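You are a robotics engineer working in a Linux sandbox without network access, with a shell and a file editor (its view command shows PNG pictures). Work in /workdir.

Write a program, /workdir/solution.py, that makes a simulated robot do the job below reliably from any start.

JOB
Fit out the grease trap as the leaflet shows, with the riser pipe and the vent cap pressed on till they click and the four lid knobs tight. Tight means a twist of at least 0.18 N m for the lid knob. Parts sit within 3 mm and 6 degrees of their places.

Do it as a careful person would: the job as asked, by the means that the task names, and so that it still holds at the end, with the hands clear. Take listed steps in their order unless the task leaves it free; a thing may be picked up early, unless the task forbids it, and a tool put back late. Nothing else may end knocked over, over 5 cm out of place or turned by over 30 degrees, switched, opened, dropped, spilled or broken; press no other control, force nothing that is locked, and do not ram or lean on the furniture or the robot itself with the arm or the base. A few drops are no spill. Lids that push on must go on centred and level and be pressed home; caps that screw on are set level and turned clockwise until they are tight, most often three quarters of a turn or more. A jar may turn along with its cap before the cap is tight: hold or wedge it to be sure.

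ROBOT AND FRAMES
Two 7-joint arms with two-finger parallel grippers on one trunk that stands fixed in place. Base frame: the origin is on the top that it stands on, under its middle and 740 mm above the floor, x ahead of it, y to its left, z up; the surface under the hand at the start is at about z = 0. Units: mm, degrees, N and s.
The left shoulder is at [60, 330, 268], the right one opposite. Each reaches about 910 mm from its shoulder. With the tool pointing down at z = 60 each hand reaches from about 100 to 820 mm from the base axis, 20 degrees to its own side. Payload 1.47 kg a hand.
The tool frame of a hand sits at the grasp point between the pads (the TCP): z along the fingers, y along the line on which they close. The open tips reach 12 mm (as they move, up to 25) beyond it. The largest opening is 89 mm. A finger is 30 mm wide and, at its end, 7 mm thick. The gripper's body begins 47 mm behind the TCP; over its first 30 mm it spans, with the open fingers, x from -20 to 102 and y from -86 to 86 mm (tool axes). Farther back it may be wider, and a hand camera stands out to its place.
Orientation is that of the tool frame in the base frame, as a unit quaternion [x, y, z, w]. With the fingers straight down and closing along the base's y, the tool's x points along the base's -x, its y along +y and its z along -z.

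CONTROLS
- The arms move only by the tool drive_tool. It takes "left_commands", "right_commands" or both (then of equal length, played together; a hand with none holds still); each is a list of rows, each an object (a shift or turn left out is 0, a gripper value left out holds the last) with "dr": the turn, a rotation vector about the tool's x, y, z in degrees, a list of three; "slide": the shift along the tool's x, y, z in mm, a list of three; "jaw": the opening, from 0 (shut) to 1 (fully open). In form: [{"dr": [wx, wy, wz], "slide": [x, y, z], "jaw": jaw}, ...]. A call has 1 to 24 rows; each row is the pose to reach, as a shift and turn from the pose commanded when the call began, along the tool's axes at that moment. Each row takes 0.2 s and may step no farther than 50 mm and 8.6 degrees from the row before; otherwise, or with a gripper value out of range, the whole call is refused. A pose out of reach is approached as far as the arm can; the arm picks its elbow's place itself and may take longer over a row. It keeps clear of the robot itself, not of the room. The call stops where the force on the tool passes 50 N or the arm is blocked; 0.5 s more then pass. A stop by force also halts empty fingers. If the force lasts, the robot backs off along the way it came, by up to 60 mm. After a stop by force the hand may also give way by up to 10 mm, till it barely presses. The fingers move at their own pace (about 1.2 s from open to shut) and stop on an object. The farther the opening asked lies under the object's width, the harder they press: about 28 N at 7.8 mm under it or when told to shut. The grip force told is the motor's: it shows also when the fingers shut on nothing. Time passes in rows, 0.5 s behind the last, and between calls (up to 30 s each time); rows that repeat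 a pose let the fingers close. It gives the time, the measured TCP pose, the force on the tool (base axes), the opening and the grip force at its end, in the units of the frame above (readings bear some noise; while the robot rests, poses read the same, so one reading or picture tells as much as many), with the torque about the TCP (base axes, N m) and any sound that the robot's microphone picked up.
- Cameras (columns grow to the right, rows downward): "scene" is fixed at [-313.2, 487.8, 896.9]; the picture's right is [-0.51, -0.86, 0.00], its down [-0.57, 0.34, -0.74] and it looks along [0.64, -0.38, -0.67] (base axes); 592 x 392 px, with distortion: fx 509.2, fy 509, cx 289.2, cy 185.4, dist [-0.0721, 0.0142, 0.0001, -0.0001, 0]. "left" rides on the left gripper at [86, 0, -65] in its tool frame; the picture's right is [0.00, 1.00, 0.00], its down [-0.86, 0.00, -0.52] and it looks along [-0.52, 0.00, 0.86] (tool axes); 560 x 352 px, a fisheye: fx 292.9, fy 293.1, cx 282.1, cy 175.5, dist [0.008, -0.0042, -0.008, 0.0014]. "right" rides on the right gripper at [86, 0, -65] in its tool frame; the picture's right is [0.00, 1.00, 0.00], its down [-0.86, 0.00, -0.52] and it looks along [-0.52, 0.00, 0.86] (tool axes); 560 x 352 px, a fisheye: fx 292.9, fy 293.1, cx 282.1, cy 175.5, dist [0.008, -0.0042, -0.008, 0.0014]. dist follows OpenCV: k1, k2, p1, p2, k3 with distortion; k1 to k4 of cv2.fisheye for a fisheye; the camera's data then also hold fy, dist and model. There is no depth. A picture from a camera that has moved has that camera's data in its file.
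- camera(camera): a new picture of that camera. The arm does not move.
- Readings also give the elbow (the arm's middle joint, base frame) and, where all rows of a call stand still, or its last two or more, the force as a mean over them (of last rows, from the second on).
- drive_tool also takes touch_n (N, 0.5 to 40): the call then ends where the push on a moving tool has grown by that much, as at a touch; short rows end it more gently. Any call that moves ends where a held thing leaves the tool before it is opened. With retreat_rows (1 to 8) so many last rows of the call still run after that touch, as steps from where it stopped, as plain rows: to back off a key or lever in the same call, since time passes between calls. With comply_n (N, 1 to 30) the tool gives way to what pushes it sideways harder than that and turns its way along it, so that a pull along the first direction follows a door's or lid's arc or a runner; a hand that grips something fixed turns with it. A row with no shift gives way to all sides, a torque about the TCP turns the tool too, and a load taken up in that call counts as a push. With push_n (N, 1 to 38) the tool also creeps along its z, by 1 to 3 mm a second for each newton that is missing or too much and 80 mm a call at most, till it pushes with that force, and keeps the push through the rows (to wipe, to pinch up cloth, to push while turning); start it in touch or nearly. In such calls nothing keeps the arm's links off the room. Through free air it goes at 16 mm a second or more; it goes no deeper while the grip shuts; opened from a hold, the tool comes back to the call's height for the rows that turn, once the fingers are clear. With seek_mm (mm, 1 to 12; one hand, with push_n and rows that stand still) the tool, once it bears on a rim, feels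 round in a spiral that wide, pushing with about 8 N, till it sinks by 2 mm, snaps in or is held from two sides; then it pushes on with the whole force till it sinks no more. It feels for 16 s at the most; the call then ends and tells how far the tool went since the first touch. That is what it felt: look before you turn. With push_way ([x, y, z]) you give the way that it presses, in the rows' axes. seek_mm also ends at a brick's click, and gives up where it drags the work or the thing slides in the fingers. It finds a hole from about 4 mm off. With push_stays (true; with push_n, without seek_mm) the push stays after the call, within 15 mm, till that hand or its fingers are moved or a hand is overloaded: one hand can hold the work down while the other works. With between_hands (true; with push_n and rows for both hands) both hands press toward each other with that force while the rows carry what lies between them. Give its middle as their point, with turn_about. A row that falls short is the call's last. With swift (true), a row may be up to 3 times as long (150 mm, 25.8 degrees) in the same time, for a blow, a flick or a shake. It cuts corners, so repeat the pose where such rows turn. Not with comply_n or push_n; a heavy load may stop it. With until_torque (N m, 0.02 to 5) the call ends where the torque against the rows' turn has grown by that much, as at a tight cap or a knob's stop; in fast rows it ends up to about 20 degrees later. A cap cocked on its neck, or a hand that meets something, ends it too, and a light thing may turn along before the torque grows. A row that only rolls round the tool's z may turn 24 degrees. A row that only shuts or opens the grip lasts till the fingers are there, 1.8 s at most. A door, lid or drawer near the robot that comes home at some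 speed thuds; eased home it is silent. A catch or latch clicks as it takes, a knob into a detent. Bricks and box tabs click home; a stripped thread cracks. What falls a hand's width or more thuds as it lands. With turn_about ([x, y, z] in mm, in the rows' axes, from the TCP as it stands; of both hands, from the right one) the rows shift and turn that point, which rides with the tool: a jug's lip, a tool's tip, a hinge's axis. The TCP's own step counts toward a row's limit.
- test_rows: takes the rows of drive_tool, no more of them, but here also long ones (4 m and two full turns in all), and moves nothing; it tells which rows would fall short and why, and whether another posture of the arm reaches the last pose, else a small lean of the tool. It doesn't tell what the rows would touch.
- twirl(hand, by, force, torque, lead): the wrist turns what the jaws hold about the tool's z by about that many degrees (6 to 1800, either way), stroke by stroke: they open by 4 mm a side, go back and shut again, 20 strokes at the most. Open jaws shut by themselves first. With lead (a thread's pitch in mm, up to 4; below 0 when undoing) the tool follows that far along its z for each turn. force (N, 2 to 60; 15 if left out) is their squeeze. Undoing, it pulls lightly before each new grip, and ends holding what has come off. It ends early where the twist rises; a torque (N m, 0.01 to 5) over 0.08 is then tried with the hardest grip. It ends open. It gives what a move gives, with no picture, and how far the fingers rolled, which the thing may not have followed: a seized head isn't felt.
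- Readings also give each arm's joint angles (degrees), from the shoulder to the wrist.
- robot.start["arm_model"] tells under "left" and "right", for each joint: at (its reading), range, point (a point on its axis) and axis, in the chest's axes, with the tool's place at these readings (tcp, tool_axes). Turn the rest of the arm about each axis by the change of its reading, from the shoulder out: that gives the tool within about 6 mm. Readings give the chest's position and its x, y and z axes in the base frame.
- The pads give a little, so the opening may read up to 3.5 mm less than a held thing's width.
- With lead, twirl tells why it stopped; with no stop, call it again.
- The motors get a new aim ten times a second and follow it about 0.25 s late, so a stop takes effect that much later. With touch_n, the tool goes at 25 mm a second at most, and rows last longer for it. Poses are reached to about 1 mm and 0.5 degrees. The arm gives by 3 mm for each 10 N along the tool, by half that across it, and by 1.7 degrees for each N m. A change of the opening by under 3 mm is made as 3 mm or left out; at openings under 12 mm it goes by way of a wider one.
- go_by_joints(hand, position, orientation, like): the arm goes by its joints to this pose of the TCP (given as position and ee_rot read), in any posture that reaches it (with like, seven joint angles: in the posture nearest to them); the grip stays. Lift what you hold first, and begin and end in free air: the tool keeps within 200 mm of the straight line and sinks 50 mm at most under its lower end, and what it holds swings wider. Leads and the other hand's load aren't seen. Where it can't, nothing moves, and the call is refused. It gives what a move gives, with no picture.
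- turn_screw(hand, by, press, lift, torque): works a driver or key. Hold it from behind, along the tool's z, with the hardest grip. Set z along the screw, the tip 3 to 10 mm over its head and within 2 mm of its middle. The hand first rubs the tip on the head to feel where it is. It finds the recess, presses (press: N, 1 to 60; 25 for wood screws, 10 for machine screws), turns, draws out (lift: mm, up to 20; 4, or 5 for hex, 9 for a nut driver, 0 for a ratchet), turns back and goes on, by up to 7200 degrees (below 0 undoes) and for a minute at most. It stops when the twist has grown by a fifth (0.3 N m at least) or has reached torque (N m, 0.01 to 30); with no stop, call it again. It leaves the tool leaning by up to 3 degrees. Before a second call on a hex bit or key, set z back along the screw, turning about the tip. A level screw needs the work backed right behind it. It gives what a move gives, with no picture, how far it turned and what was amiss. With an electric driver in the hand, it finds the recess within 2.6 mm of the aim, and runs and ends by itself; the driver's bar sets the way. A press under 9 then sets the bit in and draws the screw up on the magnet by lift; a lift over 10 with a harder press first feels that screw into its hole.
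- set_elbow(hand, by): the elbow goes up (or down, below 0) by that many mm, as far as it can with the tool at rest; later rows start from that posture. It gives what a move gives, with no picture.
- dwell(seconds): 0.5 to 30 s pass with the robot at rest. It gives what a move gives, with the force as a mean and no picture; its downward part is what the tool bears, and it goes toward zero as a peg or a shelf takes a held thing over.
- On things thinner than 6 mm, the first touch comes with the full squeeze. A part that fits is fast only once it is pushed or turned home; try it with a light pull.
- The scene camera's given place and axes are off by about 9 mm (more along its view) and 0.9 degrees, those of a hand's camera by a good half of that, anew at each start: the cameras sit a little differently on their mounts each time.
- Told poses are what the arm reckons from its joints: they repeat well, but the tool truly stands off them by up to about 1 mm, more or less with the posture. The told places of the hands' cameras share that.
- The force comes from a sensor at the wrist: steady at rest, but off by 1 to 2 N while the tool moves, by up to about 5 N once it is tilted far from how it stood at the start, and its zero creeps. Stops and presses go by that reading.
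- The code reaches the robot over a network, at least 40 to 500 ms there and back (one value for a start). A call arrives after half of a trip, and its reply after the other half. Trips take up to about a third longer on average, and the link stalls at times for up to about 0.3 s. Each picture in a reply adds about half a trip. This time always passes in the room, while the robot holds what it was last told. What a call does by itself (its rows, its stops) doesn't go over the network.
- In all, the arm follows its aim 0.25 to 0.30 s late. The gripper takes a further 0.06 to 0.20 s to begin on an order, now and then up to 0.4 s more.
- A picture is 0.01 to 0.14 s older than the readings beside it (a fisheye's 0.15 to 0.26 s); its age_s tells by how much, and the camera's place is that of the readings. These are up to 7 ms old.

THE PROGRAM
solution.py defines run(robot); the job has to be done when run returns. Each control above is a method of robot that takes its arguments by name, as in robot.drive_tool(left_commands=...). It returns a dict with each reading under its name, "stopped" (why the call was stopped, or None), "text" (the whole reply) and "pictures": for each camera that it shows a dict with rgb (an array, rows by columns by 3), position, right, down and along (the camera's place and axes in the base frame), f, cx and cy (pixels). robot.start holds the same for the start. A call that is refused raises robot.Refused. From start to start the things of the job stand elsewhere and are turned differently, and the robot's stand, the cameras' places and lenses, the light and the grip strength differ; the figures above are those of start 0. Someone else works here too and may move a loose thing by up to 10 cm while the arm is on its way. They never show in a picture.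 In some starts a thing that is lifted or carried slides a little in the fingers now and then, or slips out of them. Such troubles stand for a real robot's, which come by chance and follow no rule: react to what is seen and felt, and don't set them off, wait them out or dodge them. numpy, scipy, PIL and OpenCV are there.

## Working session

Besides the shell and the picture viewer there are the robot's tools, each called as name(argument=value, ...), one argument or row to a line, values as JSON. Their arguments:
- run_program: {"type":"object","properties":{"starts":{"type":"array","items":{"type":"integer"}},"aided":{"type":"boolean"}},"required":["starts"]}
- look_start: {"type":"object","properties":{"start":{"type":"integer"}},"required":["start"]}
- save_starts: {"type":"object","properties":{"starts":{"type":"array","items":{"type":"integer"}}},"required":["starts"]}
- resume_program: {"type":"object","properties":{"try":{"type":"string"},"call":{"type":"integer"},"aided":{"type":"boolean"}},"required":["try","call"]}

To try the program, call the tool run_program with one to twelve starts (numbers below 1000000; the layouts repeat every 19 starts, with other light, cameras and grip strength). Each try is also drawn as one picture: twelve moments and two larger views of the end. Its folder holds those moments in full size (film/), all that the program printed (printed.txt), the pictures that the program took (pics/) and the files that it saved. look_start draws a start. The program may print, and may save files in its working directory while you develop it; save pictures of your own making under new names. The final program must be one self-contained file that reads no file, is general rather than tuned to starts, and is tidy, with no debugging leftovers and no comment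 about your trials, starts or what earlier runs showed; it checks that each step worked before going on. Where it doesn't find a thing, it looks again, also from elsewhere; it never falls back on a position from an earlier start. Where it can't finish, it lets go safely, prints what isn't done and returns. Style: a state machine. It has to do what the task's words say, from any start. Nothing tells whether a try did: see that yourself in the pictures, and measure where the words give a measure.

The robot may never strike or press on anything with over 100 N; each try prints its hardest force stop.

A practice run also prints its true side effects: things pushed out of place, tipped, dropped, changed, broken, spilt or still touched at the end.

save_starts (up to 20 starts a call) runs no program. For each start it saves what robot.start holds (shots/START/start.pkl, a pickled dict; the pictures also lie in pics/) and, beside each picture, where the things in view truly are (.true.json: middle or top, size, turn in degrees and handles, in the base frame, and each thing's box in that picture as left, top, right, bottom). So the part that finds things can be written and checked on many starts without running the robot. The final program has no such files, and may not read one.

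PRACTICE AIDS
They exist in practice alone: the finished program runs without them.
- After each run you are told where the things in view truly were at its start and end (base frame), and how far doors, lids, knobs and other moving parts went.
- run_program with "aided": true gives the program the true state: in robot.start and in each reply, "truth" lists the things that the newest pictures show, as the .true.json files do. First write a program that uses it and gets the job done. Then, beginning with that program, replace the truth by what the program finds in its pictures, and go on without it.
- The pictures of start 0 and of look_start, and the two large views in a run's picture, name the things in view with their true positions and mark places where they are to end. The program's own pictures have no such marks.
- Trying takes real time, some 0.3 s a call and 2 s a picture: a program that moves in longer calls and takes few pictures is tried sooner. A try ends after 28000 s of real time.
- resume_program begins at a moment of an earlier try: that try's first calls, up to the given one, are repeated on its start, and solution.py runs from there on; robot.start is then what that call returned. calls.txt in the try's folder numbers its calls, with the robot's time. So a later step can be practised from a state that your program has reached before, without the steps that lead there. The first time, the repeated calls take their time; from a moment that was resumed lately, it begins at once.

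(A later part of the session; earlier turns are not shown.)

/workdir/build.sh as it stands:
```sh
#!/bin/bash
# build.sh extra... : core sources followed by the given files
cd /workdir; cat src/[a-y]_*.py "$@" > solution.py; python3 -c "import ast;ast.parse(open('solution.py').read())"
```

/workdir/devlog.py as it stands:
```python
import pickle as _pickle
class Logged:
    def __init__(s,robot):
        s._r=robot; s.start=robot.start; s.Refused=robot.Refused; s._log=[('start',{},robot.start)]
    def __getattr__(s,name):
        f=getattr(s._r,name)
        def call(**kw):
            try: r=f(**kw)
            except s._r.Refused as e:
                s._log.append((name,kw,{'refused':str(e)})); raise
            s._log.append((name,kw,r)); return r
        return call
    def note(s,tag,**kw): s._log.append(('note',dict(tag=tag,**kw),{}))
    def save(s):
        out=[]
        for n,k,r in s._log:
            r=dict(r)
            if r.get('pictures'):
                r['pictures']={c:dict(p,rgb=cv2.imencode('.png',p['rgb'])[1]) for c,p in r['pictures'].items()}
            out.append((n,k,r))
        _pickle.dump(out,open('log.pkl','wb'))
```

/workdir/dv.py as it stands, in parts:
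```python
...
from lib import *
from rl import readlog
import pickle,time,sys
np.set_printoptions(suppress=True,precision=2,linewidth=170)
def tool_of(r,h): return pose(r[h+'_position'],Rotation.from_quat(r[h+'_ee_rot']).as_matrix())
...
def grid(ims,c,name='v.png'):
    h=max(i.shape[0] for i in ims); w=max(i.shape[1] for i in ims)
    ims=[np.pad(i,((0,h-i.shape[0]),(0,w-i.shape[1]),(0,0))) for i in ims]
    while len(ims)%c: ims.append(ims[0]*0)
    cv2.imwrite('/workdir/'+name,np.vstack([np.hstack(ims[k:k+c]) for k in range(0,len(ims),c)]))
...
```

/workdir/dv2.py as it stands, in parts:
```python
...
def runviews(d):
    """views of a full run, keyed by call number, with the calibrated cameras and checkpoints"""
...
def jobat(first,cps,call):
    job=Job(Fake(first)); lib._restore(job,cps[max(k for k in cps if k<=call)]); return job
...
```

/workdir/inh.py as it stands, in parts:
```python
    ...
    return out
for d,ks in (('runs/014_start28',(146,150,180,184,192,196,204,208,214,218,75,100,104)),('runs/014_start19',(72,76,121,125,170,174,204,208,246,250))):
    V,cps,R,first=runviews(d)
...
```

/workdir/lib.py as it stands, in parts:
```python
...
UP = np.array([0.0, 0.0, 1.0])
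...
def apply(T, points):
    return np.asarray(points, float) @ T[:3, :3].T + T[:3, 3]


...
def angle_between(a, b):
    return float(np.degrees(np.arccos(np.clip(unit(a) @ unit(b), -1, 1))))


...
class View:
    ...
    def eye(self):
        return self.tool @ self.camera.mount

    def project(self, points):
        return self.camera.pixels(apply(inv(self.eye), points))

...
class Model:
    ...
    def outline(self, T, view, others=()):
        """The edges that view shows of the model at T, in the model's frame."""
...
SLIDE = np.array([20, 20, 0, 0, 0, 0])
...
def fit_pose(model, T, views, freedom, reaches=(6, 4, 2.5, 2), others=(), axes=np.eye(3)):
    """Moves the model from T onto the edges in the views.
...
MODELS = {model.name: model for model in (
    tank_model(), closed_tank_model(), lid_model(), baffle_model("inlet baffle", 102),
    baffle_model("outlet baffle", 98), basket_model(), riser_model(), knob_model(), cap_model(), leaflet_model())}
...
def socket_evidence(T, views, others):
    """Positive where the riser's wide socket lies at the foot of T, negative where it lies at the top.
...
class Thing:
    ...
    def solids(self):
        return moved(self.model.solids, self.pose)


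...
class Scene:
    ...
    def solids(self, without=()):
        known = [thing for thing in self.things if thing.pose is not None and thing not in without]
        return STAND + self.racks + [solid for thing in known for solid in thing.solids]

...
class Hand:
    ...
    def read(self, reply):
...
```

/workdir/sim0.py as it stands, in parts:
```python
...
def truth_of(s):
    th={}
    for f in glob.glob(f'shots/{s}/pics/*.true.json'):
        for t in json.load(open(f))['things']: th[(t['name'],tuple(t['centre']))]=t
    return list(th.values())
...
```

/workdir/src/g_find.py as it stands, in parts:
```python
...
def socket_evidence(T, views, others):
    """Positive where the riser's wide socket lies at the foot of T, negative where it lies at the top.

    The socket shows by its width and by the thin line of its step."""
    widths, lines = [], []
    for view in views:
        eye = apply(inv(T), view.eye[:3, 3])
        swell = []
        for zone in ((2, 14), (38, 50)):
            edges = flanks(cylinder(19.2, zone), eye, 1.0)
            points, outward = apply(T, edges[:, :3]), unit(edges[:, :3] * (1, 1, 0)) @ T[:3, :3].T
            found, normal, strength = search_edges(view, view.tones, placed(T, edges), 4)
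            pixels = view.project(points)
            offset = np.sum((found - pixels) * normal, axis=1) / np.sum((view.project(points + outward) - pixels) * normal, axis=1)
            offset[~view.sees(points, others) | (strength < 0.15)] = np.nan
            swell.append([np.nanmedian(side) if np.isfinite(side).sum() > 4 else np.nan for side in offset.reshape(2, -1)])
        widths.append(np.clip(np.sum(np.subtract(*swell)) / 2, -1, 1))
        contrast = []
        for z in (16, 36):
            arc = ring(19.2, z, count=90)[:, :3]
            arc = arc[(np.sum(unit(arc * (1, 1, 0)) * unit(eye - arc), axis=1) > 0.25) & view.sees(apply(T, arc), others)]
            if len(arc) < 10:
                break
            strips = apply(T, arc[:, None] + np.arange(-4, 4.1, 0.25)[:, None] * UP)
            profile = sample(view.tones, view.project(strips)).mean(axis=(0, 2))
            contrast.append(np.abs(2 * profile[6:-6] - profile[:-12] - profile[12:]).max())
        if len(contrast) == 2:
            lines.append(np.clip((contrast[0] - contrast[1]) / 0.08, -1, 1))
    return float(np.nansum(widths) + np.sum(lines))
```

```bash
            return self.seated(thing, replace(plan, grip=grip, place=place))
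        taken = plan.pick.tool @ inv(plan.grip.tool)
        spots = [pose(spot) for spot in self.scene.free_spots(thing)]
        yaws = [0] if thing.part.symmetry == ROUND else [0, 45, 90, 135]
        for goals in ([spot @ turn(z=yaw) for spot in spots[:6] for yaw in yaws], [taken]):
            place = self.hold(hand, thing, grip, goals, (11, 7))
            if place:
                return replace(plan, grip=grip, place=place, seat=None)
        return None

    def next_transfer(self, thing):
        """A transfer to the thing's seat, or else to a free spot from which it can go on."""
        seats, picks = self.seat_poses(thing), {}
        leans = 15 if thing.name == "riser" else 90
        plan = self.transfer(thing, thing.pose, seats, leans, picks)
        if plan:
            return self.seated(thing, plan)
'''))
E
cat > src/l_eyes.py <<'E'


# ---------------------------------------------------------------------------
# Looking
# ---------------------------------------------------------------------------

# Poses of the left hand (x, y, z, yaw, pitch) that show its half of the table; the right one mirrors them.
SURVEYS = (
    [(300, 120, 380, 90, 0), (450, 0, 380, 180, 0), (470, 340, 380, 180, 0), (420, 680, 380, 200, 0),
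     (280, 560, 380, 90, -15), (300, 480, 380, 270, -5), (330, 100, 380, 270, -15), (300, 200, 360, 35, -20)],
    [(260, -30, 320, 180, 0), (400, 60, 340, 300, -15), (520, 260, 340, 240, -15), (520, 520, 320, 150, -15),
     (330, 720, 320, 160, -10), (160, 680, 320, 260, 0), (360, 330, 320, 140, 0), (260, 140, 320, 140, 0)],
)
LEAST_SUPPORT = 0.3
ROUND_PARTS = ("riser", "knob", "cap")


def colour_match(thing, T, views, others):
    """How much of what the views would show of the thing at T has its colour."""
    points, shares = apply(T, thing.model.skin + 0.15 * (thing.model.middle - thing.model.skin)), []
    for view in views:
        seen = points[view.sees(points, others)]
        if len(seen):
            shares.append(sample(view.share(SIGNS[thing.name][0].colour), view.project(seen)[None])[0])
    return float(np.concatenate(shares).mean()) if shares else 0.0


def distance(thing, a, b):
    """How far the thing's farthest point lies apart in two poses, its symmetry aside."""
    if thing.name in ROUND_PARTS:
        ends = [(0, 0, 0), 2 * thing.model.middle]
        return float(np.linalg.norm(apply(a, ends) - apply(b, ends), axis=1).max())
    count = PARTS[thing.name].symmetry if thing.name in PARTS else 1
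    return float(min(np.linalg.norm(apply(a @ turn(z=360 * k / count), thing.model.skin) - apply(b, thing.model.skin), axis=1).max()
                     for k in range(count)))


class Eyes:
    def __init__(self, mover):
        self.mover, self.planner, self.hands = mover, mover.planner, mover.hands
        self.scene = self.planner.scene
        self.surveys = 0

    @property
    def free_hands(self):
        return [hand for hand in self.hands if not hand.load]

    def survey(self):
        """Pictures of the whole table, from other places than the last time."""
        views = []
        for hand in sorted(self.free_hands, key=lambda hand: hand.parked):
            for x, y, z, yaw, pitch in SURVEYS[self.surveys % len(SURVEYS)]:
                tool = tool_pose((x, y * hand.arm.side, z), yaw * hand.arm.side, pitch)
                try:
                    for posture in hand.arm.postures(tool)[:1]:
                        self.mover.go(hand, tool, posture)
                        hand.open_to(FULL_OPENING)
                        views.append(hand.look())
                except Setback as why:
                    print(f"A view was left out: {why}")
        self.surveys += 1
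        return views

    def settle(self, thing, guesses, views):
        """The best fit that one of the guesses leads to, and its support; it rests as guessed unless the views object."""
        others = self.scene.solids([thing])
        views = best_views(thing.model, guesses[0], views, others, 6)
        if not views:
            return guesses[0], 0.0
        fits = match(thing.model, guesses, views, others, PLANAR)
        if thing.name in PARTS:
            loose = match(thing.model, [T for T, _ in fits[:2]], views, others, FREE)[0]
            if loose[1] > fits[0][1] + 0.1:
                return loose
        return fits[0]

    def candidates(self, thing, views, masks, region, count):
        """Poses that the thing may have in the views, as (worth, support, pose), the likeliest first."""
        found = []
        for sign in SIGNS[thing.name]:
            for score, place in spot(sign, views, masks, BOARD_TOP / 2 * (thing.name in PARTS), region, count):
                ground = self.scene.ground(place[:3, 3]) * (thing.name in PARTS)
                place = raised(place, ground - place[2, 3])
                T, support = self.settle(thing, [place @ attitude for attitude in sign.attitudes], views)
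                found.append((score * support, support, T))
        return sorted(found, key=lambda candidate: -candidate[0])

    def take_stock(self):
        """Surveys the table, calibrates the cameras and notes where everything seems to be."""
        views = self.survey()
        for hand in self.hands:
            own = [view for view in views if view.camera is hand.camera]
            if len(own) < 4:
                raise Setback(f"the {hand.name} camera has too few views")
            calibrate(hand.camera, own)
        self.scene.map_table(views)
        masks = [view.clear_pixels(STAND) for view in views]
        for name, count in STOCK.items():
            things = self.scene.named(name)
            found = self.candidates(things[0], views, masks, self.scene.table, 2 * count)
            for thing, (worth, support, T) in zip(things, found):
                trace('stock', thing, (round(worth, 2), round(support, 2)), T=T)
                if worth > 0.1:
                    self.note(thing, T, best_views(thing.model, T, views, self.scene.solids(), 6))
                    masks = [mask * view.clear_pixels(thing.solids) for mask, view in zip(masks, views)]
        self.scene.racks = [box(10, 54, (0, 25)).moved(thing.pose) for thing in self.scene.things
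                            if thing.name in SLOT_X and thing.pose is not None]

    def look_at(self, thing, count=2, farther=0.0):
        views = []
        for _ in range(4):
            hand, vantages = self.planner.vantages(thing, self.free_hands, count - len(views), farther)
            try:
                for tool, posture in vantages:
                    self.mover.go(hand, tool, posture)
                    views.append(hand.look())
                break
            except Setback as why:
                print(f"A view was left out: {why}")
        return views

    def inspect(self, thing):
        """Looks closely where the thing is thought to be, and around; tells whether it was found."""
        farther = 0.0
        for _ in range(3):
            views = self.look_at(thing, 2 + bool(farther), farther)
            T = self.find_in(thing, views, 150 + farther) if views else None
            if T is None:
                if farther:
                    return False
                farther = 110.0
                continue
            before = thing.centre
            self.note(thing, T, views)
            if np.linalg.norm(thing.centre - before) < 35 and not farther:
                break
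            farther = 0.0
        return True

    def find_in(self, thing, views, radius):
        """The thing's pose in the views, within radius of where it is thought to be, or None."""
        others = self.scene.solids([thing])
        masks = [view.clear_pixels(others) for view in views]
        near = np.linalg.norm(plane_grid(0, CELL)[..., :2] - thing.centre[:2], axis=-1) < radius
        found = self.candidates(thing, views, masks, self.scene.table & near, 2)
        T, support = self.settle(thing, [thing.pose], views)
        found.append((0.6 * support * colour_match(thing, T, views, others), support, T))
        trace('inspect', thing, [(round(w, 2), round(s, 2)) for w, s, _ in found], T=max(found, key=lambda candidate: candidate[0])[2])
        found = [(support, T) for worth, support, T in found if worth > 0.15 and support > LEAST_SUPPORT]
        return max(found, key=lambda fit: fit[0])[1] if found else None

    def search(self, thing):
        """Looks over the whole table for the thing, and closely at each likely place."""
        for _ in SURVEYS:
            views = self.survey()
            masks = [view.clear_pixels(self.scene.solids([thing])) for view in views]
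            for worth, _, T in self.candidates(thing, views, masks, self.scene.table, 4)[:4]:
                if worth > 0.06:
                    self.note(thing, T, views)
                    if self.inspect(thing):
                        return True
        return False

    def note(self, thing, T, views):
        """Takes a fitted pose into the scene; the views also tell which way round the thing lies."""
        if thing.name == "riser" or thing.model.marks:
            others = self.scene.solids([thing])
            if thing.name == "riser":
                axis, reversal, evidence = 2, END_FOR_END, socket_evidence(T, views, others)
            else:
                axis, reversal, evidence = 0, HALF_TURN, mark_evidence(thing.model, T, views, others)
            agreement = 0.0 if thing.pose is None else T[:3, axis] @ thing.pose[:3, axis]
            certainty = min(thing.certainty, 4) * np.sign(agreement) * (abs(agreement) > 0.8) + evidence
            T, thing.certainty = T @ reversal if certainty < 0 else T, abs(certainty)
            trace('way', thing, (round(evidence, 1), round(thing.certainty, 1)), T=T)
        self.scene.put(thing, T)

    def refit(self, thing, views, freedom):
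        """The thing's pose refined in the views, or None where they don't show it there."""
        others = self.scene.solids([thing])
        T, support = fit_pose(thing.model, thing.pose, views, freedom, (8, 5, 3, 2, 2), others)
        colour = colour_match(thing, T, views, others)
        trace('refit', thing, (round(support, 2), round(colour, 2), round(distance(thing, T, thing.pose), 1)), T=T)
        return T if support > LEAST_SUPPORT and colour > 0.4 else None

    def refit_tank(self, views):
        T = self.refit(self.scene.tank, views, PLANAR)
        if T is None:
            raise TankMoved("the tank is no longer where it was")
        self.scene.put(self.scene.tank, T)

    def refit_load(self, hand, view):
        """Measures how the load sits in the fingers, where it may have slid down or swung."""
        bare = View(view.camera, view.rgb, view.tool, view.opening)
        spin = 0 if hand.load.name in ROUND_PARTS else 1
        pads = view.tool @ shift(z=12)

        def best(guesses, freedom):
            return max((fit_pose(hand.load.model, T, [bare], freedom, (7, 4, 2.5, 2), axes=view.tool[:3, :3]) for T in guesses),
                       key=lambda fit: fit[1])

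        slid = best([raised(view.tool @ hand.load_pose, -drop) for drop in (0, 4, 8, 12, 16)], (1.5, 1, 5, 0, 0, spin))
        swung = best([pads @ turn(y=angle) @ inv(pads) @ slid[0] for angle in (0, -4, 4, -9, 9, -16, 16)], (5, 1, 5, spin, 5, spin))
        T, support = swung if swung[1] > slid[1] + 0.09 else slid
        trace('load', hand.load, [(round(s, 2), (np.r_[(inv(view.tool) @ P @ pose(hand.load.model.middle))[:3, 3] - (hand.load_pose @ pose(hand.load.model.middle))[:3, 3], rotvec(inv(view.tool) @ P @ inv(hand.load_pose))]).round(1).tolist()) for P, s in (slid, swung)], T=T)
        if support > LEAST_SUPPORT:
            hand.load_pose = inv(view.tool) @ T
E
cat > src/m_job.py <<'E'


# ---------------------------------------------------------------------------
# The job, as a state machine
# ---------------------------------------------------------------------------

ORDER = ("riser", "inlet baffle", "outlet baffle", "basket", "lid", "knob", "cap")
TOUCH = 4.0                         # N
TIGHT, PROOF = 0.26, 0.21           # N m: the twist that knobs get, and the one that they must then withstand
MOST_SETBACKS = 8                   # for one part


class State(Enum):
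    SURVEY = auto()
    CHOOSE = auto()
    LOCATE = auto()
    PLAN = auto()
    PICK = auto()
    SET_DOWN = auto()
    INSERT = auto()
    PRESS = auto()
    SCREW = auto()
    VERIFY = auto()
    RECOVER = auto()
    FINISH = auto()
    END = auto()


class Job:
    """Each state is a method of the same name that gives the next state."""

    def __init__(self, robot):
        self.robot = robot
        self.scene = Scene()
        self.hands = [Hand(robot, name) for name in HANDS]
        self.planner = Planner(self.scene, self.hands)
        self.mover = Mover(self.planner)
        self.eyes = Eyes(self.mover)
        self.state = State.SURVEY
        self.thing = None           # the part at work
        self.transfer = None
        self.setbacks = 0
        self.tank_moved = False

    def run(self):
        while self.state is not State.END:
            trace('state', self)
            try:
                self.state = getattr(self, self.state.name.lower())()
            except (Setback, self.robot.Refused) as why:
                print(f"Setback in {self.state.name}: {why}")
                self.setbacks += 1
                self.tank_moved |= isinstance(why, TankMoved)
                self.state = State.RECOVER if self.setbacks <= MOST_SETBACKS else State.FINISH

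    def survey(self):
        self.eyes.take_stock()
        for thing in self.scene.things:
            if thing.pose is None and thing.name != "knob":
                self.eyes.search(thing)
        return State.CHOOSE

    def choose(self):
        self.setbacks = 0
        self.planner.refused.clear()
        to_do = [thing for name in ORDER for thing in self.scene.named(name) if not thing.done]
        if not to_do:
            return State.FINISH
        self.thing = min((thing for thing in to_do if thing.name == to_do[0].name), key=lambda thing: thing.pose is None)
        return State.LOCATE

    def locate(self):
        if self.thing.name == "lid":
            self.find(self.scene.tank)
        self.find(self.thing)
        return State.PLAN

    def find(self, thing):
        if not (thing.pose is not None and self.eyes.inspect(thing)) and not self.eyes.search(thing):
            raise Setback(f"the {thing.name} is nowhere to be seen")

    def plan(self):
        self.transfer = self.planner.next_transfer(self.thing)
        if self.transfer is None:
            self.planner.refused.clear()
            raise Setback(f"no hand can take the {self.thing.name} as it lies")
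        trace('plan', self.transfer)
        return State.PICK

    def pick(self):
        thing, hand, grip, reach = self.thing, self.transfer.hand, self.transfer.grip, self.transfer.pick
        self.planner.refused.append((hand, reach.above))
        self.mover.go(hand, reach.above, reach.posture)
        hand.open_to(reach.opening)
        top = apply(thing.pose, thing.model.skin)[:, 2].max()
        hover = top + 18 - apply(reach.tool, (0, 0, tip_depth(reach.opening)))[2]
        self.lower(hand, raised(reach.tool, hover))
        view = hand.look()
        stands = tilt(thing.pose) < 5 and thing.name in ROUND_PARTS
        T = self.eyes.refit(thing, [view], SLIDE if stands else PLANAR)
        if T is None:
            raise Setback(f"the {thing.name} is no longer where it was")
        tool = T @ inv(thing.pose) @ reach.tool
        self.eyes.note(thing, T, [view])
        if distance(thing, thing.pose, reach.tool @ inv(grip.tool)) > 7:
            raise Setback(f"the {thing.name} lies otherwise than planned for")
        hand.move(raised(tool, hover))
        if not hand.move(tool, 10, touch_n=TOUCH) and hand.tool[2, 3] > tool[2, 3] + 2.5:
            raise Setback(f"the hand met something above the {thing.name}")
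        hand.open_to(0)
        trace('gripped', hand, hand.opening)
        if abs(hand.opening - grip.width) > 4.5:
            hand.open_to(reach.opening)
            raise Setback(f"the fingers did not get the {thing.name} properly")
        self.planner.refused.pop()
        hand.load, hand.load_pose = thing, inv(grip.tool)
        thing.seat, thing.clicked = None, False
        if not hand.move(raised(hand.aim, 30), 8, touch_n=18):
            self.check_load(hand)
        hand.rise()
        self.check_load(hand)
        return State.SET_DOWN if self.transfer.seat is None else State.INSERT

    def lower(self, hand, goal):
        """Goes down to a pose in free air, ready to stop at a touch."""
        if not hand.move(goal, 20, touch_n=TOUCH + 2):
            self.check_load(hand)
            raise Setback(f"the {hand.name} hand was stopped on its way down: {hand.stopped}")

    def check_load(self, hand):
        """Notes the loss of a thing that has slipped out of the fingers."""
        if hand.load and hand.opening < self.transfer.grip.width - 6:
            thing, below = hand.load, hand.tool @ hand.load_pose
            thing.pose, thing.certainty = raised(below, -below[2, 3]), 0.0
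            hand.load = None
            raise Setback(f"the {thing.name} slipped out of the fingers")

    def look_at_load(self, hand):
        view = hand.look()
        self.check_load(hand)
        self.eyes.refit_load(hand, view)
        return View(view.camera, view.rgb, view.tool, view.opening, hand.load_solids)

    def let_go(self, hand, opening):
        hand.load.pose, hand.load = hand.tool @ hand.load_pose, None
        hand.open_to(opening)
        hand.move(raised(hand.aim, 30), 10)
        hand.rise()

    def set_down(self):
        hand, reach = self.transfer.hand, self.transfer.place
        self.mover.go(hand, reach.above, reach.posture)
        self.look_at_load(hand)
        tool = self.transfer.goal @ inv(hand.load_pose)
        self.lower(hand, raised(tool, 25))
        hand.move(raised(tool, -5), 2, touch_n=2.5)
        self.check_load(hand)
        trace('set down', hand, (hand.tool[2, 3] - tool[2, 3]).round(1))
        self.let_go(hand, reach.opening + 4)
        return State.LOCATE

    def insert(self):
        thing, hand, reach = self.thing, self.transfer.hand, self.transfer.place
        tank, part, clicks = self.scene.tank, thing.part, hand.clicks
        seat = self.transfer.seat @ turn(z=bearing(inv(tank.pose @ self.transfer.seat) @ self.transfer.goal))

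        def aim():
            """The tool's pose with the load in its seat, as a fresh look gives it."""
            view = self.look_at_load(hand)
            if thing.name != "lid":
                self.eyes.refit_tank([view])
            return tank.pose @ seat @ inv(hand.load_pose)

        def short():
            return hand.tool[2, 3] - tool[2, 3]

        def feel_down():
            hand.move(raised(tool, -3), 5, touch_n=TOUCH)
            self.check_load(hand)
            trace('inserted', hand, (short().round(1), hand.force))

        self.mover.go(hand, reach.above, reach.posture)
        tool = aim()
        hand.move(raised(tool, max(short(), part.entry + 12)))
        self.lower(hand, raised(tool, part.entry + 12))
        tool = aim()
        hand.move(raised(tool, part.entry + 5), 5, touch_n=TOUCH)
        feel_down()
        if short() > part.slack:
            tool = aim()
        if short() > max(part.slack, part.entry - 4):
            hand.move(raised(hand.aim, 5), 5)
            hand.move(raised(tool, part.entry + 4), 5, touch_n=TOUCH)
            feel_down()
        if short() > max(part.slack, part.entry - 4):
            hand.push_down(8, 3, seek_mm=4)
            trace('sought', hand, (short().round(1), hand.force))
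        for _ in range(2):
            if part.slack < short() < part.entry - 2:
                hand.push_down(10, 15, comply_n=3)
                trace('eased', hand, (short().round(1), hand.force))
        self.check_load(hand)
        if short() > part.slack:
            raise Setback(f"the {thing.name} did not go in")
        if thing.name == "riser":
            hand.push_down(12)
            trace('pushed', hand, short().round(1))
        thing.seat, thing.clicked = self.transfer.seat, hand.clicks > clicks
        self.let_go(hand, reach.opening)
        return self.after_seating()

    def after_seating(self):
        return {"riser": State.PRESS, "cap": State.PRESS, "knob": State.SCREW}.get(self.thing.name, State.VERIFY)

    def come_down_on(self, thing, height, openings):
        """Brings a hand to hover over a seated part; gives the hand and the pose with the tips at that height on it."""
        tank = self.scene.tank
        thing.pose = tank.pose @ thing.seat
        hand, reach = self.planner.from_above(thing, (0, 0, height), openings)
        if hand is None:
            raise Setback(f"no hand can get at the {thing.name} from above")
        self.mover.go(hand, reach.above, reach.posture)
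        hand.open_to(openings[0])
        self.lower(hand, raised(reach.tool, 2 * thing.model.middle[2] - height + thing.part.slack + 14))
        view = hand.look()
        self.eyes.refit_tank([view])
        seated = thing.pose
        fits = []
        for rise in np.arange(0, thing.part.slack + 1, 4):
            thing.pose = raised(seated, rise)
            fits.append(self.eyes.refit(thing, [view], (2, 2, 5, 0, 0, 0)))
        thing.pose = seated
        if all(T is None or np.linalg.norm(T[:2, 3] - seated[:2, 3]) > 5 for T in fits):
            thing.seat = None
            raise Setback(f"the {thing.name} is not in its place")
        tool = pose(apply(seated, (0, 0, height + tip_depth(openings[1]))), reach.tool[:3, :3])
        hand.move(raised(tool, hand.aim[2, 3] - tool[2, 3]))
        return hand, tool

    def press(self):
        thing = self.thing
        opening = 25 if thing.name == "riser" else 0
        hand, tool = self.come_down_on(thing, 2 * thing.model.middle[2], (opening, opening))
        clicks = hand.clicks
        hand.move(raised(tool, -4), 5, touch_n=TOUCH)
        trace('press touch', hand, (hand.tool[2, 3] - tool[2, 3]).round(1))
        for force in (14, 24, 32, 38, 42, 46):
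            if force <= 38:
                hand.push_down(force, 6)
            else:
                hand.drive([{"slide": [0, 0, 1.2]}] * 4)
            trace('press', hand, (force, (hand.tool[2, 3] - tool[2, 3]).round(1), hand.clicks - clicks, hand.force, hand.opening))
            thing.clicked |= hand.clicks > clicks
            if thing.clicked or hand.stopped:
                break
        hand.move(raised(hand.tool, 25), 5)
        hand.rise()
        if not thing.clicked:
            raise Setback(f"the {thing.name} did not click")
        return State.VERIFY

    def screw(self):
        thing = self.thing
        hand, tool = self.come_down_on(thing, 7, (44, 27))
        self.lower(hand, raised(tool, 3.5))
        for _ in range(4):
            hand.twirl(by=1800, force=20, torque=TIGHT, lead=1.0)
            trace('twirl', hand, (hand.stopped, (hand.tool[2, 3] - tool[2, 3]).round(1), hand.joints[6]))
            if "torque" in hand.stopped:
                break
        hand.open_to(0)
        before = hand.aim
        hand.drive([{"dr": [0, 0, 1.5 * k]} for k in range(1, 17)], until_torque=PROOF)
        trace('proof', hand, (hand.stopped[:70], hand.moment, hand.opening, rotvec(inv(before) @ hand.tool).round(1)))
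        tight = "torque" in hand.stopped
        hand.open_to(44)
        hand.move(raised(hand.aim, 30), 10)
        hand.rise()
        if not tight:
            raise Setback("the knob is not tight")
        return State.VERIFY

    def verify(self):
        thing, tank = self.thing, self.scene.tank
        self.scene.put(tank, tank.pose)
        views = self.eyes.look_at(thing)
        if thing.name != "lid":
            self.eyes.refit_tank(views)
        seated, T = thing.pose, self.eyes.refit(thing, views, FREE)
        if T is not None:
            trace('verify', thing, (apply(inv(seated) @ T, thing.model.middle) - thing.model.middle, rotvec(inv(seated) @ T), mark_evidence(thing.model, T, views, ())))
        thing.done = True
        if thing.name == "lid":
            self.scene.close_tank()
        return State.CHOOSE

    def recover(self):
        for hand in self.hands:
            self.check_load(hand)
            hand.rise()
        if self.thing is None:
            return State.SURVEY
        if self.tank_moved:
            self.find(self.scene.tank)
            self.tank_moved = False
        if any(hand.load for hand in self.hands):
            self.transfer = self.planner.onward(self.transfer, to_seat=self.setbacks % 3 != 0) or self.transfer
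            trace('plan', self.transfer)
            return State.SET_DOWN if self.transfer.seat is None else State.INSERT
        return State.LOCATE if self.thing.seat is None else self.after_seating()

    def finish(self):
        for hand in self.hands:
            try:
                if hand.load:
                    self.transfer = self.planner.onward(self.transfer, to_seat=False) or self.transfer
                    self.set_down()
                self.mover.park(hand)
            except (Setback, self.robot.Refused) as why:
                print(why)
        undone = [thing.name for name in ORDER for thing in self.scene.named(name) if not thing.done]
        print("Not done: " + ", ".join(undone) if undone else "The grease trap is fitted out.")
        return State.END
E
python3 - <<'E'
p='/workdir/src/i_hand.py'; s=open(p).read()
s=s.replace('''class Hand:
''','''class TankMoved(Setback):
    """The tank has to be found anew."""


class Hand:
''',1); open(p,'w').write(s)
p='/workdir/devrun.py'; s=open(p).read()
s=s.replace("import os, time, traceback\n","""import os, time, traceback, builtins
def print(*a):
    with open('trace.txt','a') as f: builtins.print(*a,file=f)
    if not str(a[0]).startswith(('  ','[')): builtins.print(*a)
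""")
s=s.replace("""    for t,v in zip(sc.things,d['things']): vars(t).update(v,model=MODELS[v['model']])""","""    sc.things=sc.things[:len(d['things'])]
    for t,v in zip(sc.things,d['things']): vars(t).update(v,model=MODELS[v['model']])""")
s=s.replace("idx=lambda t: None if t is None else sc.things.index(t)","idx=lambda t: None if t not in sc.things else sc.things.index(t)")
s=s.replace("""            _G['cps']={k:v""","""            open('base.txt','w').write(str(call))
            _G['cps']={k:v""")
open(p,'w').write(s)
E
cat > tmp1.py <<'E'
from dv import *
import lib
lib.print=print
class Fake:
    Refused=ZeroDivisionError
    def __init__(s,start): s.start=start
for d in DS[int(sys.argv[1])::2]:
    V,cams,truth,L=dataset(d); job=Job(Fake(L[0][2])); E=job.eyes; t0=time.time()
    for h in job.hands: h.camera=cams[h.name]
    sv=[v for v in V if v.tag=='survey']; E.survey=lambda: sv; lib.calibrate=lambda *a:0
    E.take_stock(); out=[]
    tr=[t for v in V for t in (v.truth or [])]
    for th in job.scene.things:
        if th.pose is None: out.append(th.name+' NONE'); continue
        if th.name=='leaflet': continue
        t=min([t for t in tr if NM.get(t['name'])==th.name],key=lambda t:np.linalg.norm(th.centre-t['centre']))
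        out.append('%s %.1f'%(th.name[:3],np.linalg.norm(th.centre-t['centre']))+(' y%.0f'%wrap(bearing(th.pose)-t['yaw'],360 if th.model.marks else 180) if th.name not in ROUND_PARTS else ' t%d/%d'%(tilt(th.pose),t['tilt']))+(' c%.1f'%th.certainty if th.certainty else ''))
    print(d[-7:],'%.0fs'%(time.time()-t0),' | '.join(out))
E
python3 tmp1.py 0 > s1.txt 2>&1 & sleep 3; python3 tmp1.py 1 > s2.txt 2>&1; wait; cat s1.txt s2.txt
```

```text
_start0 32s tan 0.7 y-0 c8.9 | lid 1.6 y-0 c11.8 | inl 1.7 y-0 | out 0.7 y-0 | bas 1.6 y-0 | ris 1.3 t180/0 c0.6 | kno 2.0 t0/0 | kno 0.8 t0/0 | kno 2.1 t0/0 | kno 1.8 t0/0 | cap 1.8 t0/0
_start3 33s tan 0.4 y0 c7.0 | lid 0.6 y-0 c12.0 | inl 0.3 y0 | out 1.2 y0 | bas 5.0 y-1 | ris 1.1 t89/92 c7.1 | kno 0.4 t0/0 | kno 0.7 t0/0 | kno 1.3 t0/0 | kno 1.1 t0/0 | cap 1.1 t0/0
_start5 31s tan 0.4 y-0 c8.3 | lid 1.3 y-0 c8.6 | inl 0.2 y0 | out 1.3 y-0 | bas 1.0 y0 | ris 4.6 t89/83 c7.1 | kno 0.3 t0/0 | kno 0.6 t0/0 | kno 0.5 t0/0 | kno 0.1 t0/0 | cap 1.5 t0/0
_start7 30s tan 0.7 y0 c8.9 | lid 1.4 y0 c10.0 | inl 1.1 y0 | out 1.3 y0 | bas 0.9 y0 | ris 1.4 t89/94 c3.1 | kno 0.7 t0/0 | kno 0.5 t0/0 | kno 0.9 t0/0 | kno 0.8 t0/0 | cap 1.1 t0/0
start13 30s tan 0.2 y-1 c8.1 | lid 0.9 y0 c12.0 | inl 1.2 y-0 | out 0.8 y0 | bas 1.1 y-0 | ris 1.0 t89/92 c3.1 | kno 1.0 t0/0 | kno 0.7 t0/0 | kno 0.4 t0/0 | kno 0.8 t0/0 | cap 0.8 t0/0
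_start1 31s tan 0.4 y-0 c7.6 | lid 0.8 y-0 c12.0 | inl 0.4 y0 | out 0.3 y0 | bas 0.9 y-0 | ris 1.4 t89/92 c3.0 | kno 0.6 t0/0 | kno 1.1 t0/0 | kno 0.4 t0/0 | kno 0.8 t0/0 | cap 1.2 t0/0
_start4 32s tan 0.4 y-0 c8.7 | lid 0.4 y-0 c9.7 | inl 1.4 y-0 | out 0.3 y0 | bas 0.8 y-0 | ris 0.6 t89/92 c3.3 | kno 0.6 t0/0 | kno 1.2 t0/0 | kno 0.9 t0/0 | kno 0.5 t0/0 | cap 1.2 t0/0
_start6 29s tan 0.5 y0 c7.7 | lid 2.0 y0 c12.0 | inl 1.6 y0 | out 1.7 y0 | bas 1.0 y-0 | ris 0.4 t89/92 c5.2 | kno 1.6 t0/0 | kno 0.7 t0/0 | kno 1.6 t0/0 | kno 1.0 t0/0 | cap 1.1 t0/0
start10 29s tan 0.7 y-0 c11.2 | lid 0.6 y0 c12.0 | inl 1.2 y0 | out 0.6 y0 | bas 1.2 y-0 | ris 1.0 t89/92 c4.1 | kno 1.2 t0/0 | kno 1.4 t89/90 | kno 0.9 t0/0 | kno 0.8 t0/0 | cap 1.3 t0/0
start17 31s tan 0.6 y1 c7.2 | lid 0.9 y-0 c12.0 | inl 0.4 y0 | out 0.6 y0 | bas 0.6 y-0 | ris 0.9 t89/92 c5.3 | kno 0.1 t0/0 | kno 0.7 t0/0 | kno 0.9 t0/0 | kno 0.4 t0/0 | cap 0.8 t0/0
```

```bash
cd /workdir && cat > tmp1.py <<'E'
from dv2 import *
import json,glob
from sim0 import truth_of
print([(s,[ (t['tilt'],t['centre']) for t in truth_of(s) if 'riser' in t['name']]) for s in range(19)])
ims=[]
m=MODELS['riser']
for d,ks in (('runs/014_start19',(5,8,11,14,20,23,26,56,59,64)),('runs/014_start28',(83,86,91))):
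    V,cps,R,first=runviews(d)
    job=jobat(first,cps,ks[-1]); T0=job.thing.pose; oth=job.scene.solids([job.thing])
    for k in ks:
        v=V[k]
        if len(m.outline(T0,v,oth))<40: continue
        T,s=fit_pose(m,T0,[v],SLIDE,others=oth)
        way=v.eye[:3,3]-apply(T,m.middle)
        e=socket_evidence(T,[v],oth)
        print(k,'dist %.0f off-vertical %.0f support %.2f evidence %.2f'%(np.linalg.norm(way),angle_between(way,UP),s,e))
        c=v.project(apply(T,m.middle)); z=np.linalg.norm(way)/60; o=c-150/z
        im=cv2.warpAffine(v.rgb[...,::-1],np.array([[z,0,-o[0]*z],[0,z,-o[1]*z]]),(300,300),flags=cv2.INTER_CUBIC); im=(255*(im/255.)**.7).astype(np.uint8); cv2.putText(im,'%d %.1f'%(k,e),(4,16),0,.55,(0,255,255),2); ims.append(im)
grid(ims,4)
E
python3 tmp1.py
```

```text
5 dist 434 off-vertical 17 support 0.59 evidence -0.75
8 dist 497 off-vertical 33 support 0.46 evidence 1.26
11 dist 506 off-vertical 35 support 0.53 evidence -0.01
14 dist 709 off-vertical 54 support 0.63 evidence 1.17
20 dist 576 off-vertical 43 support 0.54 evidence 0.99
23 dist 433 off-vertical 2 support 0.45 evidence -1.00
26 dist 423 off-vertical 9 support 0.66 evidence -1.00
56 dist 220 off-vertical 32 support 0.60 evidence 0.52
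59 dist 220 off-vertical 32 support 0.60 evidence 1.01
64 dist 150 off-vertical 34 support 0.47 evidence 1.91
83 dist 243 off-vertical 31 support 0.73 evidence 1.13
86 dist 242 off-vertical 31 support 0.60 evidence 1.25
91 dist 155 off-vertical 35 support 0.60 evidence 1.07
```

View /workdir/v.png

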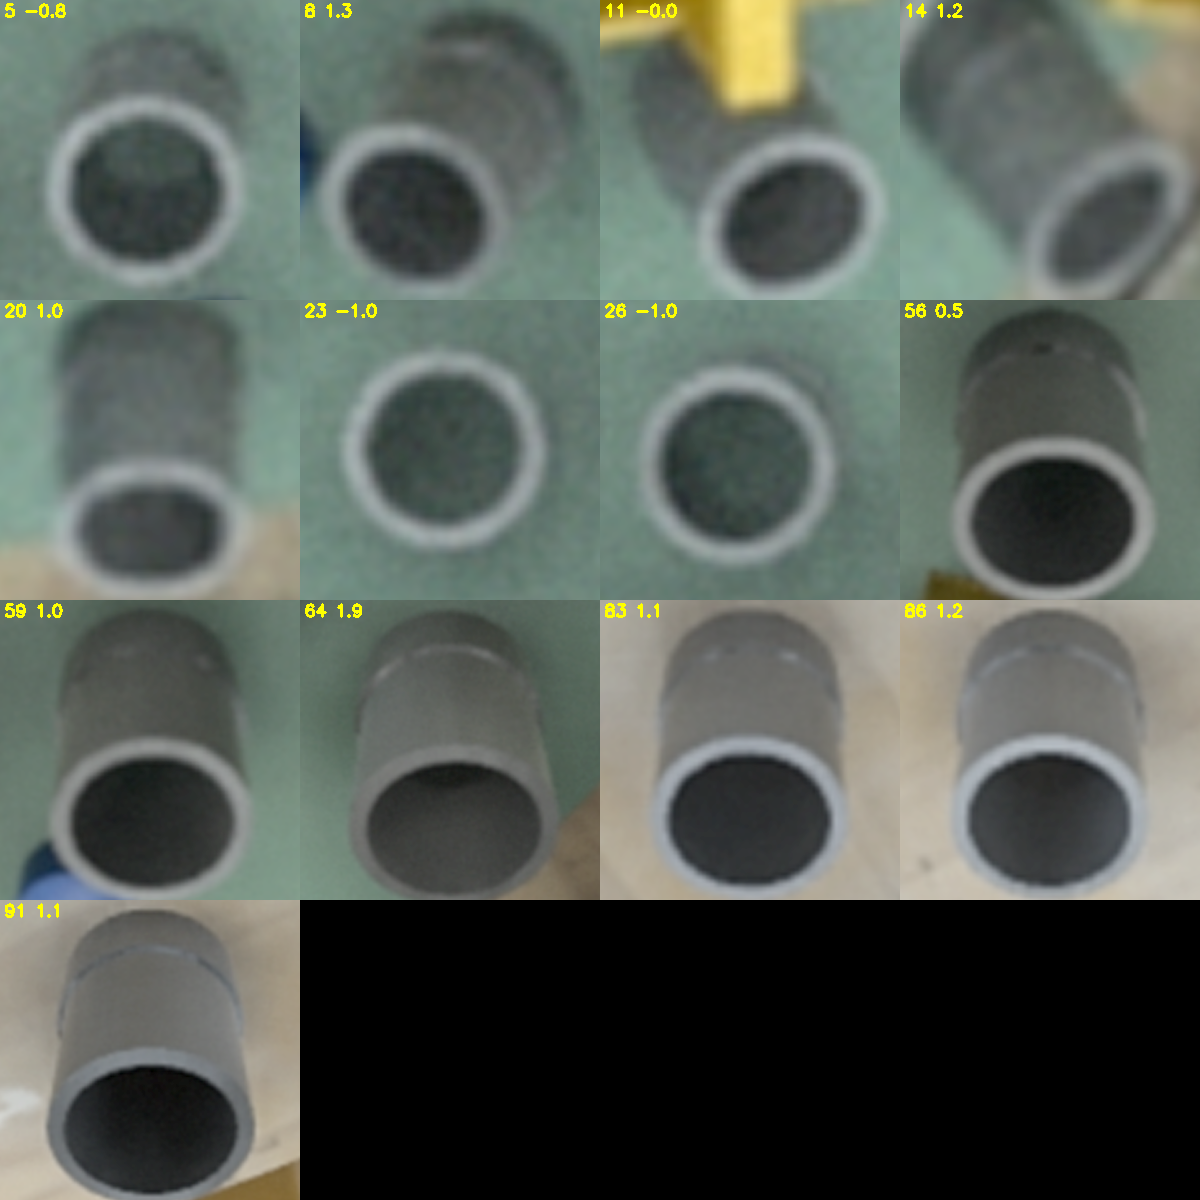

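```bash
cd /workdir && python3 - <<'E'
p='/workdir/src/g_find.py'; s=open(p).read()
s=s.replace('''        swell = []
''','''        if not 27 < angle_between(eye - (0, 0, 26), UP) < 153:
            continue
        swell = []
''',1); open(p,'w').write(s)
p='/workdir/dv.py'; s=open(p).read()
s=s.replace("from rl import readlog\n","from rl import readlog\nimport builtins,lib; print=lib.print=builtins.print\n",1); open(p,'w').write(s)
E
rm -f trace.txt; echo "dict(resume=('014_start19',219))" > cfg.txt; ./build.sh devlog.py devrun.py; grep -n "CHOOSE basket\|LOCATE lid" runs/014_start19/printed.txt; sed -n 218,221p runs/014_start19/calls.txt | cut -c1-150
```

```text
82:[219 t402 cpu44] CHOOSE basket
83:[219 t402 cpu44] LOCATE lid
218 401.6 s dwell
219 401.6 s camera
220 404.2 s go_by_joints
221 406.4 s go_by_joints
```

resume_program(
  try="014_start19",
  call=219,
  aided=true,
)

```text
start 19: the program ran to its end; ended at 522 s after 73 calls; force stops 0; side effects: trap knob3 is still touched; picture: runs/015_start19/film.png
truly, at the start (base frame, mm): grease trap tank middle [335.0, -60.0, 67.0], turned -90.0 degrees; inlet baffle middle [396.0, 345.0, 59.0], turned -78.0 degrees; outlet baffle middle [407.0, 296.0, 57.0], turned -78.0 degrees; strainer basket middle [430.0, 209.0, 59.0], turned -78.0 degrees; trap lid middle [319.0, -395.0, 38.0], turned -131.0 degrees; riser pipe middle [317.0, 165.0, 34.0], turned -78.0 degrees; lid knob middle [512.0, 418.0, 10.0], turned 38.0 degrees; lid knob middle [236.0, 443.0, 10.0], turned -21.0 degrees; lid knob middle [199.0, 313.0, 18.0], turned -61.0 degrees; lid knob middle [467.0, 81.0, 10.0], turned 60.0 degrees; vent cap middle [305.0, 222.0, 18.0], turned 53.0 degrees; leaflet middle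 [603.0, -60.0, 133.0], turned -90.0 degrees; trap parts board middle [355.0, 250.0, 17.0], turned -78.0 degrees
truly, at the end (base frame, mm): grease trap tank middle [335.0, -60.0, 67.0], turned -90.0 degrees; trap lid middle [335.0, -61.0, 138.0], turned -90.0 degrees; lid knob middle [512.0, 418.0, 10.0], turned 38.0 degrees; lid knob middle [236.0, 443.0, 10.0], turned -21.0 degrees; lid knob middle [352.0, 358.0, 359.0], turned -62.0 degrees; lid knob middle [467.0, 81.0, 10.0], turned 60.0 degrees; vent cap middle [305.0, 222.0, 18.0], turned 53.0 degrees; trap parts board middle [355.0, 250.0, 17.0], turned -78.0 degrees; orange work t-shirt middle [312.0, -668.0, 44.0], its own corners (two of the hem, then the upper outer ends) [[320.0, -762.0, 3.0], [294.0, -658.0, 2.0], [441.0, -749.0, 12.0], [253.0, -737.0, 1.0]], the middle of its top edge [344.0, -558.0, 5.0], 12% lying open
truly, parts that move: tile snapper lever turns from 0 (shut) to 55 (open) degrees: -0 at the start, -0 to -0 on the way, -0 at the end
Setback in INSERT: it found no way there; nothing moved
Setback in INSERT: it found no way there; nothing moved
Setback in INSERT: it found no way there; nothing moved
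Setback in SET_DOWN: it found no way there; nothing moved
Setback in INSERT: it found no way there; nothing moved
Setback in INSERT: it found no way there; nothing moved
Setback in SET_DOWN: it found no way there; nothing moved
Setback in INSERT: it found no way there; nothing moved
Setback in INSERT: it found no way there; nothing moved
it found no way there; nothing moved
Not done: knob, knob, knob, knob, cap
```

```bash
cd /workdir; cut -c1-230 runs/015_start19/trace.txt | head -50; cat > refs.py <<'E'
from dv2 import *
V,cps,R,first=runviews(sys.argv[1])
for i,(n,k,r) in R.items():
    if n=='go_by_joints' and i>=int(sys.argv[2]): print(i,k['hand'],'REF' if 'refused' in r else 'ok ',np.round(k['position']),np.round(k['like']),'from',np.round(last[k['hand']+'_joint angles']),np.round(last[k['hand']+'_position']))
    if 'left_position' in r: last=r
E
python3 refs.py runs/015_start19 255
```

```text
[219 t402 cpu1] LOCATE lid
   225 inspect tank [(0.52, 0.67), (0.33, 0.68)] at [334.9 -60.   67. ] t0.0 err [-0.1 -0.   0. ] true t0 dyaw 179.9
   225 way tank (2.8, (2.8)) at [334.9 -60.   67. ] t0.0 err [-0.1 -0.   0. ] true t0 dyaw -0.1
   233 inspect lid [(0.59, 0.66), (0.41, 0.69)] at [ 319.5 -395.    37.9] t0.2 err [ 0.5  0.  -0.1] true t0 dyaw 179.7
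   233 way lid (4.0, (4.0)) at [ 319.8 -394.8   37.5] t0.2 err [ 0.8  0.2 -0.5] true t0 dyaw -0.3
[233 t427 cpu6] PLAN lid
   plan right lean 0 w 11 cost 4.7 (3.8 0.9) op 30 22 seat [335. -60. 119.] tilt 0
[233 t427 cpu6] PICK lid
   238 refit lid (0.67, 1.0, 1.1) at [ 319.2 -394.6   37.5] t0.2 err [ 0.2  0.4 -0.5] true t0 dyaw -0.5
   238 way lid (0.0, (4.0)) at [ 319.2 -394.6   37.5] t0.2 err [ 0.2  0.4 -0.5] true t0 dyaw -0.5
   241 gripped right 11.5 
[243 t448 cpu6] INSERT lid
   246 load lid [(0.45, [-0.3, 0.3, -0.7, 0.0, -0.0, 0.2]), (0.49, [-0.3, 0.4, -0.7, 0.1, -0.2, 0.1])] at [334.7 -60.2 205.4] t0.0 err [-0.3  0.8  0.4] true t0 dyaw -0.0
   250 load lid [(0.46, [0.0, -0.0, -0.2, -0.0, -0.0, -0.0]), (0.5, [0.0, 0.1, -0.0, 0.2, -0.2, -0.1])] at [335.1 -60.9 166. ] t0.2 err [0.1 1.1 1. ] true t0 dyaw -0.0
   252 inserted right ((0.8), array([-0.4,  0.7, -2.6])) 
[255 t463 cpu6] VERIFY lid
   261 refit lid (0.7, 1.0, 1.7) at [335.7 -60.8 138.7] t0.0 err [0.7 0.2 0.7] true t0 dyaw -0.0
   261 verify lid (array([0.83, 0.77, 1.22]), array([ 0.  , -0.  ,  0.03]), 4.0) 
[261 t471 cpu7] CHOOSE lid
[261 t471 cpu7] LOCATE knob
   270 inspect knob [(0.3, 0.5), (0.31, 0.74)] at [199.1 313.1  17.2] t0.0 err [ 0.1  0.1 -0.8] true t0
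[270 t485 cpu7] PLAN knob
   plan left lean -15 w 27 cost 10.3 (4.9 3.9) op 46 38 seat [ 250. -160.  124.] tilt 0
[270 t485 cpu15] PICK knob
   276 refit knob (0.57, 0.79, 1.5) at [198.8 314.6  17.2] t0.0 err [-0.2  1.6 -0.8] true t0
   279 gripped left 26.6 
[281 t515 cpu15] INSERT knob
Setback in INSERT: it found no way there; nothing moved
[282 t515 cpu15] RECOVER knob
   plan left lean -15 w 27 cost 11.5 (4.9 5.0) op 46 38 seat [420.  40. 124.] tilt 0
[282 t515 cpu15] INSERT knob
Setback in INSERT: it found no way there; nothing moved
[283 t515 cpu15] RECOVER knob
   plan left lean -15 w 27 cost 11.5 (4.9 5.1) op 46 38 seat [ 420. -160.  124.] tilt 0
[283 t515 cpu16] INSERT knob
Setback in INSERT: it found no way there; nothing moved
[284 t515 cpu16] RECOVER knob
   plan left lean -15 w 27 cost 8.7 (4.9 2.3) op 46 38 spot [628. 396.   0.] tilt 0
[284 t515 cpu16] SET_DOWN knob
Setback in SET_DOWN: it found no way there; nothing moved
[285 t515 cpu16] RECOVER knob
   plan left lean -15 w 27 cost 9.5 (4.9 3.0) op 46 38 seat [250.  40. 124.] tilt 0
[285 t515 cpu17] INSERT knob
Setback in INSERT: it found no way there; nothing moved
[286 t515 cpu17] RECOVER knob
   plan left lean -15 w 27 cost 8.9 (4.9 2.4) op 46 38 seat [420.  40. 124.] tilt 0
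[286 t515 cpu17] INSERT knob
Setback in INSERT: it found no way there; nothing moved
[287 t515 cpu17] RECOVER knob
   plan left lean -15 w 27 cost 8.5 (4.9 2.1) op 46 38 spot [604. 324.   0.] tilt 0
256 right ok  [ 334. -108.  363.] [ 39. -24.   0. 118.  -0.  86. 129.] from [ 43. -16.   2. 134.   0.  62. 134.] [335. -60. 223.]
259 right ok  [336. -12. 363.] [ 49. -11.   0. 106.  -0.  84. -41.] from [ 39. -24.  -0. 118.   0.  86. 129.] [ 334. -108.  363.]
262 right ok  [ 422. -465.  383.] [-19. -17.  -1. 109.  -0.  88. -20.] from [ 52. -11.  -2. 106.  -1.  84. -40.] [337. -11. 363.]
263 right ok  [  60. -680.  400.] [-90. -23.   0. 111.  -0.  92.   0.] from [-18. -17.  -2. 108.  -0.  88. -20.] [ 422. -465.  383.]
264 left ok  [299. 510. 286.] [-34. -28.  -1. 132.  -2.  84.  -5.] from [-87. -23.  -2. 111.  -1.  92.   1.] [ 61. 680. 400.]
265 left ok  [274. 273. 179.] [ 19. -32.   0. 153.  -4.  77. -10.] from [-33. -28.  -2. 132.  -3.  84.  -4.] [299. 510. 286.]
268 left ok  [240. 388. 179.] [-29. -43.   0. 160.   9.  79.  28.] from [ 18. -32.   0. 153.  -3.  77. -10.] [274. 273. 179.]
271 left ok  [487. 445. 328.] [-22. -35.  -0. 154. -80.   5.  34.] from [-28. -43.  -1. 160.   9.  79.  28.] [240. 388. 178.]
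272 left ok  [201. 316. 219.] [ -15.  -26.    0.  147. -169.  -70.   40.] from [-22. -35.  -0. 154. -80.   5.  34.] [487. 445. 328.]
282 left REF [585. -15. 359.] [ 12.   1.  18. 116. -90.   9. -62.] from [ -18.  -26.    1.  147. -168.  -70.   38.] [200. 318. 219.]
283 left REF [556. 130. 616.] [ -6. -25.  18. 115. -87.   5. -64.] from [ -18.  -26.    1.  147. -168.  -70.   38.] [200. 318. 219.]
284 left REF [512.  46. 620.] [ 11. -25.  18. 115. -95.  17. -62.] from [ -18.  -26.    1.  147. -168.  -70.   38.] [200. 318. 219.]
285 left REF [714. 420. 401.] [-11.   4.   1. 108. -87.  11. 100.] from [ -18.  -26.    1.  147. -168.  -70.   38.] [200. 318. 219.]
286 left REF [517.  84. 341.] [ 21. -18.   1. 138. -86.   4. 102.] from [ -18.  -26.    1.  147. -168.  -70.   38.] [200. 318. 219.]
287 left REF [603. 142. 355.] [ 13.  -8.   1. 126. -88.   4.  94.] from [ -18.  -26.    1.  147. -168.  -70.   38.] [200. 318. 219.]
288 left REF [693. 359. 384.] [ -7.   1.   1. 114. -87.   8.  96.] from [ -18.  -26.    1.  147. -168.  -70.   38.] [200. 318. 219.]
289 left ok  [343. 359. 380.] [ -18.  -25.    1.  115. -168.  -70.   38.] from [ -18.  -26.    1.  147. -168.  -70.   38.] [200. 318. 219.]
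290 left REF [711.  65. 585.] [ 20.   9.   1.  85. -88.  12.  93.] from [ -19.  -25.    2.  115. -168.  -70.   37.] [343. 359. 380.]
291 left REF [569. 108. 506.] [ 16. -19.   1. 123. -79.   2. -55.] from [ -19.  -25.    2.  115. -168.  -70.   37.] [343. 359. 380.]
292 left REF [717. 403. 551.] [-11.   1.   1.  98. -80.   8. -58.] from [ -19.  -25.    2.  115. -168.  -70.   37.] [343. 359. 380.]
```

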